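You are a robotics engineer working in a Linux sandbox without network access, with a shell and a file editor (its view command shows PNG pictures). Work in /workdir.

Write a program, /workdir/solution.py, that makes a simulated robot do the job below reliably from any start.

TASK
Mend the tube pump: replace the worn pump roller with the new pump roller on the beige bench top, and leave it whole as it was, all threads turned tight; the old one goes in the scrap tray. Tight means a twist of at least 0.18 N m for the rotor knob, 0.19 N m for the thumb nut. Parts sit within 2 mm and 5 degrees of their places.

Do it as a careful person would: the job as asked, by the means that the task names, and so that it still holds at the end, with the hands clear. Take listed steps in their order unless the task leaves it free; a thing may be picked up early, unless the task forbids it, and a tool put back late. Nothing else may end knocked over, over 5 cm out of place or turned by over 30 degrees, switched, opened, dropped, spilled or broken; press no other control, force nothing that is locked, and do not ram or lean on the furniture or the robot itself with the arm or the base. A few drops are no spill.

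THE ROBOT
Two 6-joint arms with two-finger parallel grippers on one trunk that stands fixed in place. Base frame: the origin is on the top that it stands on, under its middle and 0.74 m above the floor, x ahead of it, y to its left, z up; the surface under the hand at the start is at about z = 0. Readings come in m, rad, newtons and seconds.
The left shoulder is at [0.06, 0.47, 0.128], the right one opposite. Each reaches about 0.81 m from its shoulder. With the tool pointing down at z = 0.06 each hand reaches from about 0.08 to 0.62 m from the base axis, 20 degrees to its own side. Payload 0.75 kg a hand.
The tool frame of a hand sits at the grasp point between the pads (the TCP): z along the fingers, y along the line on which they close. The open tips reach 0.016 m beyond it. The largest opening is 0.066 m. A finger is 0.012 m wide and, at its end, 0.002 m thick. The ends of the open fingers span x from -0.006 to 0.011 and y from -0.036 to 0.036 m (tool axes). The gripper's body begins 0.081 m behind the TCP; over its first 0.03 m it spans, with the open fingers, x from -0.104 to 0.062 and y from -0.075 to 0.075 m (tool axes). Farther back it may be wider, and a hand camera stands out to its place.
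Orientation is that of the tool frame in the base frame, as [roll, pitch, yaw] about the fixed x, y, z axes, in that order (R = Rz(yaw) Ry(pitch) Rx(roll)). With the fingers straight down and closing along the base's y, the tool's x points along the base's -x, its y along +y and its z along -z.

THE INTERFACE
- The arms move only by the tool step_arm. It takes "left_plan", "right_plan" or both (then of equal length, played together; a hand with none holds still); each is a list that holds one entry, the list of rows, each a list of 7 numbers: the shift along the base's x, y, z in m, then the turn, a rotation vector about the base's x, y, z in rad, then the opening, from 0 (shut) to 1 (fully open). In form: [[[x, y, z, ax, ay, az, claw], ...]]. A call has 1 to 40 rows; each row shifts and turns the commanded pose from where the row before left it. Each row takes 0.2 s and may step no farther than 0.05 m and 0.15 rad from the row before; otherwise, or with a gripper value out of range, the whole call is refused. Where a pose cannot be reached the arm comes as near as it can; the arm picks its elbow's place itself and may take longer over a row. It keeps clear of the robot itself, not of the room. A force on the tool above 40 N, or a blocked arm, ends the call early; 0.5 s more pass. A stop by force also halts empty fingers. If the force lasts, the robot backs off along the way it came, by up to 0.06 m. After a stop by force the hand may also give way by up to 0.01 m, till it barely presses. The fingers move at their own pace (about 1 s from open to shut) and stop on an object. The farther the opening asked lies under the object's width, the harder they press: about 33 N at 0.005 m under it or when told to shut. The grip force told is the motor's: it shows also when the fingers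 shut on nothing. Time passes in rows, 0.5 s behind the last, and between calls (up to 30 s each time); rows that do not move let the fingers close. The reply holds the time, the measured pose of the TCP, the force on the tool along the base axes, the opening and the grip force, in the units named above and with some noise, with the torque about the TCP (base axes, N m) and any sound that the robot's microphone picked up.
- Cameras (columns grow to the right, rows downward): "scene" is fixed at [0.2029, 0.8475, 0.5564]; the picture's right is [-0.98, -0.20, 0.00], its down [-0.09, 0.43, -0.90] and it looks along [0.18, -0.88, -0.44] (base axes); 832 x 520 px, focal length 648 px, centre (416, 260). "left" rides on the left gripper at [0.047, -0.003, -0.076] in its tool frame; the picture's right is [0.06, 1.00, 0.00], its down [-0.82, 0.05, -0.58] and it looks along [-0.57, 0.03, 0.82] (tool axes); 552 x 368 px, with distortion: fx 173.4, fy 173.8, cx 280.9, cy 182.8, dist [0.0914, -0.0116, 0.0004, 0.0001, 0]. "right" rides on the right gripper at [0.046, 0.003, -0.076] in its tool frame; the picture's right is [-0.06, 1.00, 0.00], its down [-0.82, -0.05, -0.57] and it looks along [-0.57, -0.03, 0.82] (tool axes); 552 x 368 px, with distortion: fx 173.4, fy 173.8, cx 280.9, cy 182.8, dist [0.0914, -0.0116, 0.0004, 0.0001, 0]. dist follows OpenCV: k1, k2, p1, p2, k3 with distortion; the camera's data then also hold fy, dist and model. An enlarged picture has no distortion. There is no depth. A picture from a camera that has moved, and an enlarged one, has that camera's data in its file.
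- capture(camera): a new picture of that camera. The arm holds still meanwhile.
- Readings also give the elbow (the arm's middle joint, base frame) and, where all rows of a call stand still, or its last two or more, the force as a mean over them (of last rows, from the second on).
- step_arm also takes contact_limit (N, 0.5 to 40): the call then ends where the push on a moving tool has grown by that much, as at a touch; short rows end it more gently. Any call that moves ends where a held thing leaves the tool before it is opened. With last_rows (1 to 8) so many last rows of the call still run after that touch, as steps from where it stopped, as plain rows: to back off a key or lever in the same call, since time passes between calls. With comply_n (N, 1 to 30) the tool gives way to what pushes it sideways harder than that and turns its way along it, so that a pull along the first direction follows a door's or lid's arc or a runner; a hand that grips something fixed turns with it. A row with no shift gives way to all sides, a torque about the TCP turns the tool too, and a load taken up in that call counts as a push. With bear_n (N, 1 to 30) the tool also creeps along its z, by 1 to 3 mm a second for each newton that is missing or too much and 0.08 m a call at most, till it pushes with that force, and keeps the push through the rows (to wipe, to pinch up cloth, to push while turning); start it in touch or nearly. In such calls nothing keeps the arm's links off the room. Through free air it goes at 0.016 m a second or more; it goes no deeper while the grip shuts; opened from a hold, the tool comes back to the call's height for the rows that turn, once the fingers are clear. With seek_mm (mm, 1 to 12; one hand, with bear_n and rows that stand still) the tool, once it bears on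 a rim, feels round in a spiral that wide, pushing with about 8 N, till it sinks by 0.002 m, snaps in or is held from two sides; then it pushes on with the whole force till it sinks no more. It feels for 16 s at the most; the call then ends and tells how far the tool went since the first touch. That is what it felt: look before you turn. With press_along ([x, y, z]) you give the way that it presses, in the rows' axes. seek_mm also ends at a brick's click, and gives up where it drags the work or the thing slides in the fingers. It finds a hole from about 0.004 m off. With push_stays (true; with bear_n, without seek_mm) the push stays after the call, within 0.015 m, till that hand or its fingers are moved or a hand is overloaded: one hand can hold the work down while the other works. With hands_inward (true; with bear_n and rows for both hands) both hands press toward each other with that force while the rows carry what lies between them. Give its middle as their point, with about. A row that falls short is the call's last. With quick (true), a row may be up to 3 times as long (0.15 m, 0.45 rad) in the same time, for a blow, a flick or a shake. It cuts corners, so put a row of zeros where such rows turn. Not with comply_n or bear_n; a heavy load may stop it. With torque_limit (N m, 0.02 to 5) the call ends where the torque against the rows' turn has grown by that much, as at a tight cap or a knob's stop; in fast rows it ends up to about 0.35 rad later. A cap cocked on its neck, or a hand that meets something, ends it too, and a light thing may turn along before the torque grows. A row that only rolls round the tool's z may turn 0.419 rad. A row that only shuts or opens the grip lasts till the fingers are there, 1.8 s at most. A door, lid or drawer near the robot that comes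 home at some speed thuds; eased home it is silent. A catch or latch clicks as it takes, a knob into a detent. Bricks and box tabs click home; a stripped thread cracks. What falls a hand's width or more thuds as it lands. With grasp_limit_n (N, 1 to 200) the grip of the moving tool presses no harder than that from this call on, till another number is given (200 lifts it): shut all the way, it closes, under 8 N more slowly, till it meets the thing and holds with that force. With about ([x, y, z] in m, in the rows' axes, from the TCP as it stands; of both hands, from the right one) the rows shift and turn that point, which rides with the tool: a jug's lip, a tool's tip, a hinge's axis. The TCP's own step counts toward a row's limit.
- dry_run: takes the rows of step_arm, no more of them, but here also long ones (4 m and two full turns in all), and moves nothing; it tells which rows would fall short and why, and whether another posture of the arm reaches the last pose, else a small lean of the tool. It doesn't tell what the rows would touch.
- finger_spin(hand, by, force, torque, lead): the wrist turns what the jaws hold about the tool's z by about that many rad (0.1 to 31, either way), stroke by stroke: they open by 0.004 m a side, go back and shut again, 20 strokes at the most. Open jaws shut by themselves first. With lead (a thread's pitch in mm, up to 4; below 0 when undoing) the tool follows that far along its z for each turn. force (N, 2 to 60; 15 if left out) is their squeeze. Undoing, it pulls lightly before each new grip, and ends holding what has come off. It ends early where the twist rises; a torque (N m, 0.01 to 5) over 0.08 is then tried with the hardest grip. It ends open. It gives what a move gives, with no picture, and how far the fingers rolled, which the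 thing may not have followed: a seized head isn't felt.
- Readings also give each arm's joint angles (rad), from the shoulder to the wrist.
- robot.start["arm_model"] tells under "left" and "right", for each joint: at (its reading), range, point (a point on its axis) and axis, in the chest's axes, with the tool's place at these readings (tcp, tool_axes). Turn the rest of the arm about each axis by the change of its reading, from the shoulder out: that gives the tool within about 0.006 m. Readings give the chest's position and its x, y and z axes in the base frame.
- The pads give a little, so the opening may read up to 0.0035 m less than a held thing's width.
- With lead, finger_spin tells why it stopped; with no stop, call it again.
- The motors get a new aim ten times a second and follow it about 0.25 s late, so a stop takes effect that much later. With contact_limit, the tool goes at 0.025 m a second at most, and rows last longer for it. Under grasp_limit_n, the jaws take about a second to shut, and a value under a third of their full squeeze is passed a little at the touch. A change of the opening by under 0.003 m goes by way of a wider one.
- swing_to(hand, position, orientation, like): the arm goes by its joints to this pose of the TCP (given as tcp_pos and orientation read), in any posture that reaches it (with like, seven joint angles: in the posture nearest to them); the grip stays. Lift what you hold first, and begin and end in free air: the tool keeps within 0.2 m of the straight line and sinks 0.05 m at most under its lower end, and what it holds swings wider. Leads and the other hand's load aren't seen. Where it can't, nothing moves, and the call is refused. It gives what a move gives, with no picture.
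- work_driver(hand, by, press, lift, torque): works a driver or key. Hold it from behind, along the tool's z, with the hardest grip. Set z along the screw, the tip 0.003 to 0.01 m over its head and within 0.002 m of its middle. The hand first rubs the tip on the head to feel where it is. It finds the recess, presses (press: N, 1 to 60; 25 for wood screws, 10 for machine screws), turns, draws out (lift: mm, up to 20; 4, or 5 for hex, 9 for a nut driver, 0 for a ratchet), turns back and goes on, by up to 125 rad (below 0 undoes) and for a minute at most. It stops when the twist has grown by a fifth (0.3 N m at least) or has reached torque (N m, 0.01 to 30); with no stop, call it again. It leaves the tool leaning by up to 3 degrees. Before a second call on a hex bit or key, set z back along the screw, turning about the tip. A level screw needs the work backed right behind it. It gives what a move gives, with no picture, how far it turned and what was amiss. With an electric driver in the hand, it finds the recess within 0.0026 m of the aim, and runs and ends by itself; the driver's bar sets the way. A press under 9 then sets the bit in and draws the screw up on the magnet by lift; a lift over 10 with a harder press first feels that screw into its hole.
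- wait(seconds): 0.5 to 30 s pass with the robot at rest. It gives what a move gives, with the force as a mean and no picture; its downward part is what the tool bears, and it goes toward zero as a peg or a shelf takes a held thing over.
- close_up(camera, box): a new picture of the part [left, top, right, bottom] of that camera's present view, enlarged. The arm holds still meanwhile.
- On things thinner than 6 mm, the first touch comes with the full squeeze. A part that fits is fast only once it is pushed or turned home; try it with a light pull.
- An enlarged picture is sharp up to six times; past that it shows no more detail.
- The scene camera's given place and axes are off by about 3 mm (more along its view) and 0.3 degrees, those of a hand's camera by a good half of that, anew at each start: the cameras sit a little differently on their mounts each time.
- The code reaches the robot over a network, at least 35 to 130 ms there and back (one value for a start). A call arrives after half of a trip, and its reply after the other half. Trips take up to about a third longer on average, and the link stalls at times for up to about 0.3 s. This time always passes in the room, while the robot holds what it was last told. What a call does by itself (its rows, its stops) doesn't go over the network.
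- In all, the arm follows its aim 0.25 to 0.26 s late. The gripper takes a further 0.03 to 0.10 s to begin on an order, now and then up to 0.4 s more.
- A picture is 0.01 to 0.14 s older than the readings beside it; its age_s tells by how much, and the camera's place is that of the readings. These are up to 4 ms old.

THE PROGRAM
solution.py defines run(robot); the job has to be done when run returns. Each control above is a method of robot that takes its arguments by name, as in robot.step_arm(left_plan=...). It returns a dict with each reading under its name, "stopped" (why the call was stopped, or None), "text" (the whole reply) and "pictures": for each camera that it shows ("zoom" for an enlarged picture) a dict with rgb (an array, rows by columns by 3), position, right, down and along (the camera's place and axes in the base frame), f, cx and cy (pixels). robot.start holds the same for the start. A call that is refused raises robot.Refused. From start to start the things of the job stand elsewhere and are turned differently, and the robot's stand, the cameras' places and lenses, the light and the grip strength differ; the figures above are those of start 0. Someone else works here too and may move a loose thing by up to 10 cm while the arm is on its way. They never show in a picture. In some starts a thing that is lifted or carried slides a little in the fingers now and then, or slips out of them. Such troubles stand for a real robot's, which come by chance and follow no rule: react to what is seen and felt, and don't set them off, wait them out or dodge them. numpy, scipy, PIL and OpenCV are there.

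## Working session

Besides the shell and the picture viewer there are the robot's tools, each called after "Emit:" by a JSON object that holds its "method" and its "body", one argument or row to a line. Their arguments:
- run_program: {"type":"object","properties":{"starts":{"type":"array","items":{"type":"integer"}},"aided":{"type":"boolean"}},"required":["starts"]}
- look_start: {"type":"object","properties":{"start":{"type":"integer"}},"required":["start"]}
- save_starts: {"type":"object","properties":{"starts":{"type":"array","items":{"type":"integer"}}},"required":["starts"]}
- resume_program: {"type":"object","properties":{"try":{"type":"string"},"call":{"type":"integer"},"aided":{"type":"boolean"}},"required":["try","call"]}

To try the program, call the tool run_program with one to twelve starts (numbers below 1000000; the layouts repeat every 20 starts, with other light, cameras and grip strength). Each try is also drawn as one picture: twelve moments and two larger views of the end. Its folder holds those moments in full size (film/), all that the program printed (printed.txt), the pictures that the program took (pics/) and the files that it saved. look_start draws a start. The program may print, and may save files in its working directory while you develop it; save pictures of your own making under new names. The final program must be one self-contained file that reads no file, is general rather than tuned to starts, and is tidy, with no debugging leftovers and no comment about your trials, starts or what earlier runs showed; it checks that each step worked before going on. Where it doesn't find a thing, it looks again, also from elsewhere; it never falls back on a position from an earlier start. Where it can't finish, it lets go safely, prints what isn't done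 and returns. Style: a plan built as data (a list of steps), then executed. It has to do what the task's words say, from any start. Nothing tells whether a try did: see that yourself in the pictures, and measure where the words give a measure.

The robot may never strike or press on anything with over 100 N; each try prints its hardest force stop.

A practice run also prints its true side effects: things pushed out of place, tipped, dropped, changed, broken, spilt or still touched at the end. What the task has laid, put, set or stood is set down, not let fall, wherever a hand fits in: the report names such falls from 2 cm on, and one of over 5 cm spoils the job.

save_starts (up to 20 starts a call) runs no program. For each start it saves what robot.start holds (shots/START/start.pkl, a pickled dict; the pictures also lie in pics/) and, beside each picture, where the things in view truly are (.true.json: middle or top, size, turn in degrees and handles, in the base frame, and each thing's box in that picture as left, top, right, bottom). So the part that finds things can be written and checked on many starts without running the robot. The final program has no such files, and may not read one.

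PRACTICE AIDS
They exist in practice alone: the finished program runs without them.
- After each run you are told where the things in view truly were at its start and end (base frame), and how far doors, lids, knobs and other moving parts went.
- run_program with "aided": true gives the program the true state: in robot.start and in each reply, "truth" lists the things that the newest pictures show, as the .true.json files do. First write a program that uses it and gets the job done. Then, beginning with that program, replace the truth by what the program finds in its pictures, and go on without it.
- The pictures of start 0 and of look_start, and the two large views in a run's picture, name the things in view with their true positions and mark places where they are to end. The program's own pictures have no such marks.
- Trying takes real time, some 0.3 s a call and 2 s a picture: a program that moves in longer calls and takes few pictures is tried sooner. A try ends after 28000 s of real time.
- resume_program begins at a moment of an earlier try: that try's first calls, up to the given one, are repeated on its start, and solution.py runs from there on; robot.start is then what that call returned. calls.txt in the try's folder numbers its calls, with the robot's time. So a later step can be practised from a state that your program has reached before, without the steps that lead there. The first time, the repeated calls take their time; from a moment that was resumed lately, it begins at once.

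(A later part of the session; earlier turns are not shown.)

View /workdir/tmp/a.png

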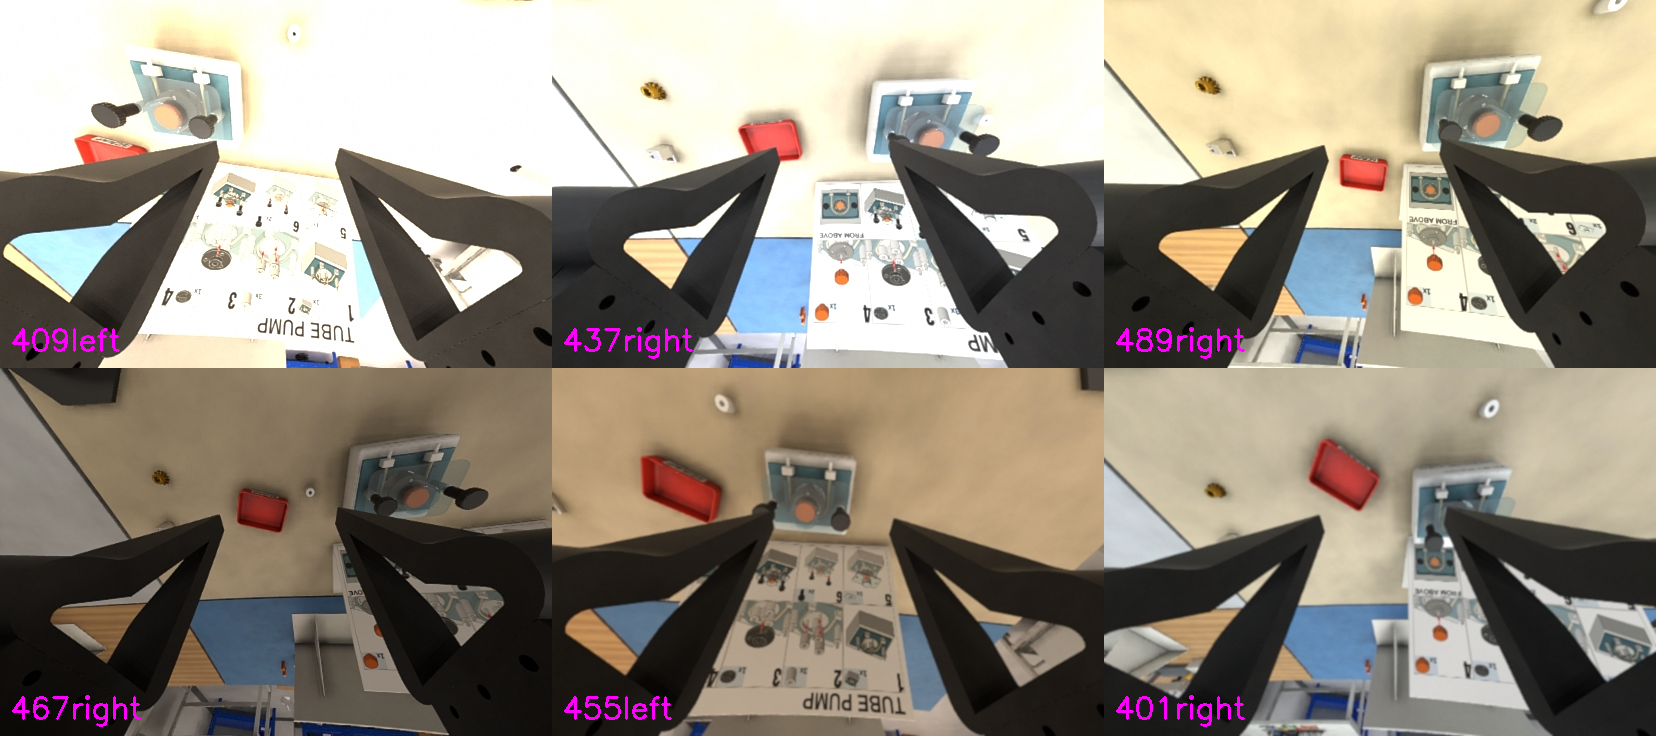

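```bash
cd /workdir; ls; wc -l dev/*.py; cat dev/build.sh
```

```text
dev
pics
runs
shots
solution.py
start0
tmp
    27 dev/base0.py
    96 dev/hook.py
    28 dev/k0.py
     2 dev/lib.py
    15 dev/m1.py
    14 dev/m2.py
    67 dev/m3.py
    28 dev/m4.py
    49 dev/m5.py
    16 dev/m6.py
    26 dev/m7.py
   113 dev/p1_geom.py
   334 dev/p2_vision.py
   345 dev/p3_arm.py
    89 dev/p4_bench.py
   214 dev/p5_parts.py
   768 dev/p6_job.py
    41 dev/v0.py
    21 dev/x1.py
    14 dev/x2.py
    40 dev/x3.py
    14 dev/x4.py
    21 dev/x5.py
    14 dev/x6.py
    41 dev/x7.py
     2 dev/x8.py
    23 dev/x9.py
  2462 total
# usage: build.sh [statefile stepindex]
cd /workdir; cat dev/p[0-9]_*.py dev/hook.py dev/x3.py > solution.py
if [ -n "$1" ]; then R="execute(robot,restore('$1',robot),PLAN[$2:$3])"; else R="_run(robot)"; fi
python3 - "$R" <<'P'
import sys,ast
s=open('/workdir/solution.py').read().replace('    RESUME','    '+sys.argv[1]); ast.parse(s); open('/workdir/solution.py','w').write(s)
P
date
```

```bash
cd /workdir; cat dev/p1_geom.py dev/p2_vision.py
```

```text
"""Mend the tube pump: take it apart, swap the worn roller for the new one, and put it together again.

The hand cameras find the pump, the tray and the loose parts by fitting their known outlines to the edges in the
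pictures; the same fits calibrate the arms. PLAN, at the end of the file, lists the steps. Each step checks its result
by sight or by feel, and if it did not work, it is tried again after a fresh look round.

Poses are 4 x 4 matrices in the base frame, unless said otherwise. Units are metres, radians and newtons.
"""

import contextlib
import copy
import re
from dataclasses import dataclass, replace

import cv2
import numpy as np
from scipy.optimize import least_squares
from scipy.spatial.transform import Rotation

inv, norm = np.linalg.inv, np.linalg.norm
UP = np.array([0.0, 0.0, 1.0])


class Trouble(Exception):
    """A step did not work."""


class Moved(Trouble):
    """A loose part is seen to lie otherwise than was thought."""


# ---------------------------------------------------------------- geometry

def frame(place=(0, 0, 0), turn=(0, 0, 0)):
    """Pose matrix from a position and a rotation vector."""
    pose = np.eye(4)
    pose[:3, :3] = cv2.Rodrigues(np.array(turn, float))[0]
    pose[:3, 3] = place
    return pose


def upright(x, y, z=0.0, yaw=0.0):
    return frame((x, y, z), (0, 0, yaw))


def shifted(pose, shift):
    return frame(shift) @ pose


def at_height(pose, z):
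    return shifted(pose, UP * (z - pose[2, 3]))


def swivelled(pose, yaw):
    """The pose, turned where it stands about the vertical."""
    return upright(*pose[:3, 3], yaw) @ shifted(pose, -pose[:3, 3])


def apply(pose, points):
    return np.asarray(points, float) @ pose[:3, :3].T + pose[:3, 3]


def between(start, goal):
    """Shift and rotation vector, along the base axes, that lead from one pose to another."""
    turn = Rotation.from_matrix(goal[:3, :3] @ start[:3, :3].T).as_rotvec()
    return goal[:3, 3] - start[:3, 3], turn


def tilt(pose):
    return np.arccos(np.clip(pose[2, 2], -1, 1))


def bearing(way):
    return np.arctan2(way[1], way[0])


def heading(pose):
    return bearing(pose[:, 0])


def wrapped(angle, period=2 * np.pi):
    return (angle + period / 2) % period - period / 2


def pointing_down(place, yaw=0.0, lean=0.0):
    """Tool pose with the camera facing along `yaw`; `lean` tips the wrist to the camera's side."""
    return frame(place, (0, 0, yaw)) @ frame(turn=(0, -lean, 0)) @ np.diag([-1.0, 1, -1, 1])


def facing(tool):
    """The yaw along which a tool's camera faces."""
    return np.arctan2(-tool[0, 1], tool[1, 1])


def block(low, high, rounding=0.0):
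    """Corner points of a box with rounded edges."""
    ways = np.array([(i, j, 3 - i - j) for i in range(4) for j in range(4 - i)], float)
    ways /= norm(ways, axis=1, keepdims=True)
    middle, half = np.add(low, high) / 2, np.subtract(high, low) / 2
    signs = [(x, y, z) for x in (-1, 1) for y in (-1, 1) for z in (-1, 1)]
    return np.vstack([middle + np.array(s) * (half - rounding + rounding * ways) for s in signs])


def ring(radius, z, x=0.0, y=0.0, count=48):
    angle = np.arange(count) * 2 * np.pi / count
    return np.c_[x + radius * np.cos(angle), y + radius * np.sin(angle), np.full(count, z)]


def drum(radius, foot, top, bevel=0.0, x=0.0, y=0.0):
    """Corner points of an upright cylinder with bevelled rims."""
    rims = ((radius - bevel, foot), (radius, foot + bevel), (radius, top - bevel), (radius - bevel, top))
    return np.vstack([ring(r, z, x, y) for r, z in rims])


# ---------------------------------------------------------------- fitting outlines to pictures

BENCH_COLOUR = np.array([190.0, 178.0, 148.0])
HAZE = np.array([49.0, 58.0, 58.0])    # the light that the clear guard adds to what is seen through it
FINGER_TIP = np.array([(0.01325, 0.0235, -0.02), (0.00835, 0.0016, 0.016), (0.00835, -0.0001, 0.016),
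                       (-0.00167, -0.0001, 0.016), (-0.01115, 0.0025, -0.01)])
FINGER_BACK = np.array([(-0.024, 0.006, -0.045), (-0.024, 0.045, -0.045), (0.015, 0.045, -0.035)])


def tealness(rgb):
    return (rgb[..., 1] + rgb[..., 2] - 2 * rgb[..., 0]) / (rgb.sum(-1) + 30)


def redness(rgb):
    return (rgb[..., 0] - rgb[..., 1]) / (rgb.sum(-1) + 30)


def blueness(rgb):
    return rgb[..., 2] / (rgb.sum(-1) + 1)


def off_beige(rgb):
    """How far a colour's hue lies from the bench's."""
    return norm(rgb / (rgb.sum(-1, keepdims=True) + 1) - BENCH_COLOUR / BENCH_COLOUR.sum(), axis=-1)


def is_beige(rgb):
    return (off_beige(rgb) < 0.022) & (rgb.sum(-1) > 0.45 * BENCH_COLOUR.sum())


def is_red(rgb):
    return (redness(rgb) > 0.17) & (rgb[..., 1] < 1.25 * rgb[..., 2])


def is_black(rgb):
    return (rgb.max(-1) < np.where(blueness(rgb) > 0.29, 105, 60)) & (abs(tealness(rgb)) < 0.15)


def is_orange(rgb):
    return (redness(rgb) > 0.13) & (rgb[..., 1] > 1.25 * rgb[..., 2]) & (rgb[..., 0] > 120)


def is_brown(rgb):
    return (redness(rgb) > 0.055) & (rgb[..., 1] > 1.15 * rgb[..., 2]) & (rgb[..., 0] < 160)


def is_tinted(rgb):
    return (tealness(rgb) > -0.068) & (tealness(rgb) < 0.2) & (rgb.max(-1) > 80) & (rgb.max(-1) < 215)


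def is_white(rgb):
    return (blueness(rgb) > 0.308) & (abs(tealness(rgb)) < 0.06) & (rgb.min(-1) > 130)


def sample(image, pixels):
    grid = np.asarray(pixels, np.float32).reshape(len(pixels), -1, 2)
    found = cv2.remap(image, grid, None, cv2.INTER_LINEAR, borderMode=cv2.BORDER_REPLICATE)
    return found.reshape(pixels.shape[:-1] + image.shape[2:])


class View:
    """An undistorted picture with the pose of its camera."""

    def __init__(self, picture, camera, gains):
        self.rgb = (picture["rgb"] * gains).astype(np.float32)
        self.height, self.width = self.rgb.shape[:2]
        self.focal = picture["f"]
        self.centre = np.array([picture["cx"], picture["cy"]]) - 0.5
        self.camera = camera
        self.hidden = np.zeros((self.height, self.width), np.uint8)

    def project(self, points):
        local = apply(inv(self.camera), points)
        return local[..., :2] / np.maximum(local[..., 2:], 0.005) * self.focal + self.centre

    def on_level(self, pixels, z):
        """Where the rays through these pixels meet the level z."""
        flat = (np.asarray(pixels, float) - self.centre) / self.focal
        rays = np.concatenate([flat, np.ones_like(flat[..., :1])], -1) @ self.camera[:3, :3].T
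        return self.camera[:3, 3] + rays * (z - self.camera[2, 3]) / np.minimum(rays[..., 2:], -1e-3)

    def nearest(self, pixels):
        """Row and column of the pixel nearest to each of these."""
        columns, rows = np.moveaxis(np.clip(pixels + 0.5, 0, (self.width - 1, self.height - 1)).astype(int), -1, 0)
        return rows, columns

    def shows(self, pixels, margin=3):
        u, v = pixels[..., 0], pixels[..., 1]
        inside = (u > margin) & (u < self.width - 1 - margin) & (v > margin) & (v < self.height - 1 - margin)
        return inside & (self.hidden[self.nearest(pixels)] == 0)

    def cover(self, points, grow=0):
        """Mask of the pixels that a convex body takes up."""
        mask = np.zeros_like(self.hidden)
        hull = cv2.convexHull(np.clip(self.project(points), -5000, 5000).round().astype(np.int32))
        cv2.fillConvexPoly(mask, hull, 1)
        if grow:
            cv2.polylines(mask, [hull], True, int(grow > 0), 2 * abs(grow))
        return mask

    def hide(self, points, grow=4):
        self.hidden |= self.cover(points, grow)

    def outline(self, points, spacing=4.0):
        """Points along the silhouette of a convex body, with their outward normals in the picture."""
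        pixels = self.project(points)
        first = cv2.convexHull(pixels.astype(np.float32), returnPoints=False)[:, 0]
        second = np.roll(first, -1)
        sides = pixels[second] - pixels[first]
        lengths = norm(sides, axis=1) + 1e-9
        marks = np.r_[0, np.cumsum(lengths)]
        along = np.arange(0, min(marks[-1], 20000) - 1e-6, spacing)
        side = np.searchsorted(marks, along, side="right") - 1
        share = ((along - marks[side]) / lengths[side])[:, None]
        normals = np.c_[sides[side, 1], -sides[side, 0]] / lengths[side, None]
        return points[first[side]] * (1 - share) + points[second[side]] * share, normals


# Edge rules: from the colours just inside and just outside of an edge, how well it suits a body.

def teal_on_white(inner, outer):
    suits = (tealness(inner) > 0.07) & (tealness(outer) < tealness(inner) - 0.04)
    return (outer[..., 0] - inner[..., 0]) * suits


def white_on_teal(inner, outer):
    return teal_on_white(outer, inner)


def darker(inner, outer):
    contrast = np.maximum(outer.max(-1) - inner.max(-1), 200 * (tealness(outer) - tealness(inner)))
    return contrast * (tealness(inner) < 0.1)


def dark(inner, outer):
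    """Black plastic, whose gloss is a neutral grey, whereas a shadow on the bench is brownish."""
    return darker(inner, outer) * (inner.max(-1) < np.where(blueness(inner) > 0.305, 145, 100))


def brown(inner, outer):
    return darker(inner, outer) * (inner.max(-1) < 178)


def orange(inner, outer):
    return 400 * (redness(inner) - redness(outer)) * (redness(inner) > 0.09)


def tinted(inner, outer):
    return 900 * (np.minimum(tealness(inner), 0) - np.minimum(tealness(outer), 0))


def hazy(inner, outer):
    haze = inner - 0.56 * outer
    glow = np.clip(haze @ HAZE / (HAZE @ HAZE), 0.6, 1.3)[..., None]
    return np.maximum(tinted(inner, outer), norm(inner - outer, axis=-1) - 1.5 * norm(haze - glow * HAZE, axis=-1))


def white(inner, outer):
    return 0.5 * (inner[..., 2] - outer[..., 2]) + 0.4 * tinted(inner, outer)


def find_edges(view, pixels, normals, rule, reach):
    """Offset along each normal to the best edge within reach, and that edge's strength."""
    steps = np.arange(-reach - 4, reach + 4.1, 0.5)
    line = pixels[:, None] + normals[:, None] * steps[None, :, None]
    across = normals[:, None, ::-1] * (-1, 1)
    colours = sum(sample(view.rgb, line + k * across) for k in (-1, 0, 1)) / 3
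    wide = rule(colours[:, :-8], colours[:, 8:])
    steps = steps[4:-4]
    sharp = norm(colours[:, 6:-2] - colours[:, 2:-6], axis=-1)
    score = np.sqrt(np.maximum(wide, 0) * sharp) * (1 - 0.4 * (steps / (reach + 2)) ** 2)
    best, row = np.argmax(score[:, 4:-4], axis=1) + 4, np.arange(len(pixels))
    near = best[:, None] + np.arange(-2, 3)
    peak = near[row, np.argmax(sharp[row[:, None], near], axis=1)]
    before, at, after = (sharp[row, peak + k] for k in (-2, 0, 2))
    fine = np.clip(0.5 * (before - after) / np.minimum(before - 2 * at + after, -1e-6), -0.6, 0.6)
    return steps[peak] + fine, wide[row, best]


class Silhouette:
    """Edge source for a thing made of convex bodies.

    An upright hole (radius, top, x, y) shows only clear of the bench, where the one rim is seen through the other.
    """

    def __init__(self, rule, *bodies, holes=()):
        self.rule, self.bodies, self.holes = rule, bodies, holes

    def __call__(self, view, pose):
        placed = [apply(pose, points) for points in self.bodies]
        for points in placed:
            rim, normals = view.outline(points)
            pixels = view.project(rim)
            keep = view.shows(pixels)
            for other in placed:
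                if other is not points:
                    keep &= sample(view.cover(other, 2), pixels) == 0
            yield rim[keep], normals[keep], self.rule
        for radius, top, x, y in self.holes if pose[2, 3] > 0.02 else ():
            rims = [apply(pose, ring(radius, z, x, y)) for z in (0, top)]
            for near, far in (rims, rims[::-1]):
                rim, normals = view.outline(near, 3)
                pixels = view.project(rim)
                keep = view.shows(pixels) & (sample(view.cover(far), pixels) > 0)
                yield rim[keep], -normals[keep], self.rule


def finger_edges(gap):
    """Edge source for the two fingertips, in the tool's frame."""
    def source(view, pose):
        for side in (-1, 1):
            corners = apply(pose, (FINGER_TIP + (0, gap / 2, 0)) * (1, side, 1))
            pixels = view.project(corners)
            for first, low, high in ((0, 0.5, 0.9), (2, 0.15, 0.85), (3, 0.1, 0.6)):
                way = pixels[first + 1] - pixels[first]
                normal = side * np.array([-way[1], way[0]]) / norm(way)
                share = np.linspace(low, high, 16)[:, None]
                yield corners[first] + share * (corners[first + 1] - corners[first]), np.tile(normal, (16, 1)), dark
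    return source


class Fit:
    """A body's pose, refined until its edges lie on those in the pictures.

    `freedom` holds how far the pose may be off along and about its own axes. `share` is the part
    of the visible outline that was found in place, `count` the number of those edge points.
    """

    def __init__(self, views, source, pose, freedom, reaches=(8, 5, 3, 2), strength=14):
        freedom = np.maximum(freedom, 1e-7)
        self.pose, self.share, self.count = pose, 0.0, 0
        change = np.zeros(6)
        for reach in reaches:
            slopes, offsets, total = [np.zeros((0, 6))], [np.zeros(0)], 0
            for view in views:
                for points, normals, rule in source(view, self.pose):
                    if len(points):
                        offset, found = find_edges(view, view.project(points), normals, rule, reach)
                        slopes.append(self._slopes(view, points, normals)[found > strength])
                        offsets.append(offset[found > strength])
                        total += len(points)
            slopes, offsets, step = np.vstack(slopes), np.concatenate(offsets), np.zeros(6)
            for width in np.linspace(reach, 0.3 + reach / 8, 6):
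                weights = 1 / (1 + ((offsets - slopes @ step) / width) ** 2) ** 2
                stiffness = slopes.T @ (slopes * weights[:, None]) + np.diag(freedom ** -2.0)
                step = np.linalg.solve(stiffness, slopes.T @ (weights * offsets) - change / freedom ** 2)
            change += step
            self.pose = self.pose @ frame(step[:3], step[3:])
            self.count = int(np.sum(abs(offsets - slopes @ step) < 1.2))
            self.share = self.count / max(total, 1)

    def _slopes(self, view, points, normals):
        """How far each edge point moves along its normal as the pose changes."""
        local = apply(inv(view.camera), points)
        flat = local[:, :2] / local[:, 2:]
        pull = np.c_[normals, -np.sum(normals * flat, axis=1)] * view.focal / local[:, 2:]
        pull = pull @ view.camera[:3, :3].T @ self.pose[:3, :3]
        return np.c_[pull, np.cross(apply(inv(self.pose), points), pull)]


# ---------------------------------------------------------------- searching pictures for a thing in any pose

CORNER_WAYS, NORMALS = (ring(1, 0, count=32)[first::2, :2].astype(np.float32) for first in (0, 1))


class Evidence:
    """How much each pixel of a view looks like a thing's outline, for each way that the outline may face."""

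    def __init__(self, view, edges, colour):
        self.view, self.bodies = view, [np.float32(body[::4].T) for body in edges.bodies]
        self.colour = cv2.blur(np.float32(colour(view.rgb)), (5, 5))
        self.pixels = np.dstack(np.meshgrid(np.arange(view.width), np.arange(view.height)))
        beside = [sample(cv2.GaussianBlur(view.rgb, (0, 0), 0.8), self.pixels + 2 * normal) for normal in NORMALS]
        self.distances = []
        for index in range(len(NORMALS)):
            outer, left, inner, right = (beside[index - turn] for turn in (0, 4, 8, 12))
            edge = (edges.rule(inner, outer) > 14) & (2 * norm(left - right, axis=-1) < norm(inner - outer, axis=-1))
            self.distances.append(cv2.distanceTransform(np.uint8(~edge | (view.hidden > 0)), cv2.DIST_L2, 3))

    def vote(self, points):
        """How far the view shows the thing's colour at each of these points."""
        pixels = self.view.project(points)
        return np.where(self.view.shows(pixels), self.colour[self.view.nearest(pixels)], 0.3)

    def maps(self, blur):
        """The worth of an outline at each pixel: near a fitting edge, in little clutter, with the colour inside."""
        width, maps = blur * self.view.focal, []
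        for normal, distance in zip(NORMALS, self.distances):
            near = np.maximum(1 - distance / width, 0)
            colour = sample(self.colour, self.pixels - normal * (width / 2 + 3))
            maps.append(near - 0.5 * cv2.blur(near, (int(4 * width + 15),) * 2) - 0.3 * (1 - colour))
        return np.where(self.view.shows(self.pixels), maps, 0.1)

    def polygon(self, body, poses):
        """The corners of a convex body's outline in the picture, for each of many poses."""
        local = np.float32(inv(self.view.camera) @ poses)
        points = local[:, :3, :3] @ body + local[:, :3, 3:]
        flat = points[:, :2] / np.maximum(points[:, 2:], 0.005)
        corners = np.take_along_axis(flat, np.argmax(CORNER_WAYS @ flat, axis=2)[:, None], 2).swapaxes(1, 2)
        return corners * self.view.focal + self.view.centre

    def likeness(self, poses, blur):
        """The mean worth of the thing's outline in each of many poses."""
        maps, scores = self.maps(blur), []
        for batch in np.array_split(poses, len(poses) // 1000 + 1):
            polygons, worth, length = [self.polygon(body, batch) for body in self.bodies], 0, 0
            for corners in polygons:
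                sides = np.roll(corners, -1, axis=1) - corners
                pixels = corners + np.linspace(0.1, 0.9, 5)[:, None, None, None] * sides
                weights = np.broadcast_to(norm(sides, axis=-1), pixels.shape[:-1])
                for other in polygons:
                    if other is not corners:
                        extent = np.sum(other * CORNER_WAYS, -1)[:, None]
                        weights = weights * np.any(pixels @ CORNER_WAYS.T > extent, -1)
                worth += np.sum(weights * maps[(np.arange(len(NORMALS)), *self.view.nearest(pixels))], axis=(0, 2))
                length += np.sum(weights, axis=(0, 2))
            scores.append(worth / length)
        return np.concatenate(scores)


def climb(score, places, turns, stride, rng, climbers=200, tries=20):
    """The best (score, place, turn) reached from the likeliest of many guesses, by ever finer random steps."""
    best = np.argsort(-score(places, turns, 0.03))[:climbers]
    for spread in np.geomspace(1, 0.15, 10):
        steps = spread * rng.normal(size=(climbers * tries, 6)) * rng.random((climbers * tries, 1))
        steps[::tries] = 0
        origins = np.repeat(best, tries)
        places = places[origins] + stride * steps[:, :3]
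        turns = Rotation.from_rotvec(0.35 * steps[:, 3:]) * turns[origins]
        scores = score(places, turns, 0.003 + 0.027 * spread)
        best = scores.reshape(climbers, tries).argmax(1) + tries * np.arange(climbers)
    top = int(scores.argmax())
    return scores[top], places[top], turns[top]
```

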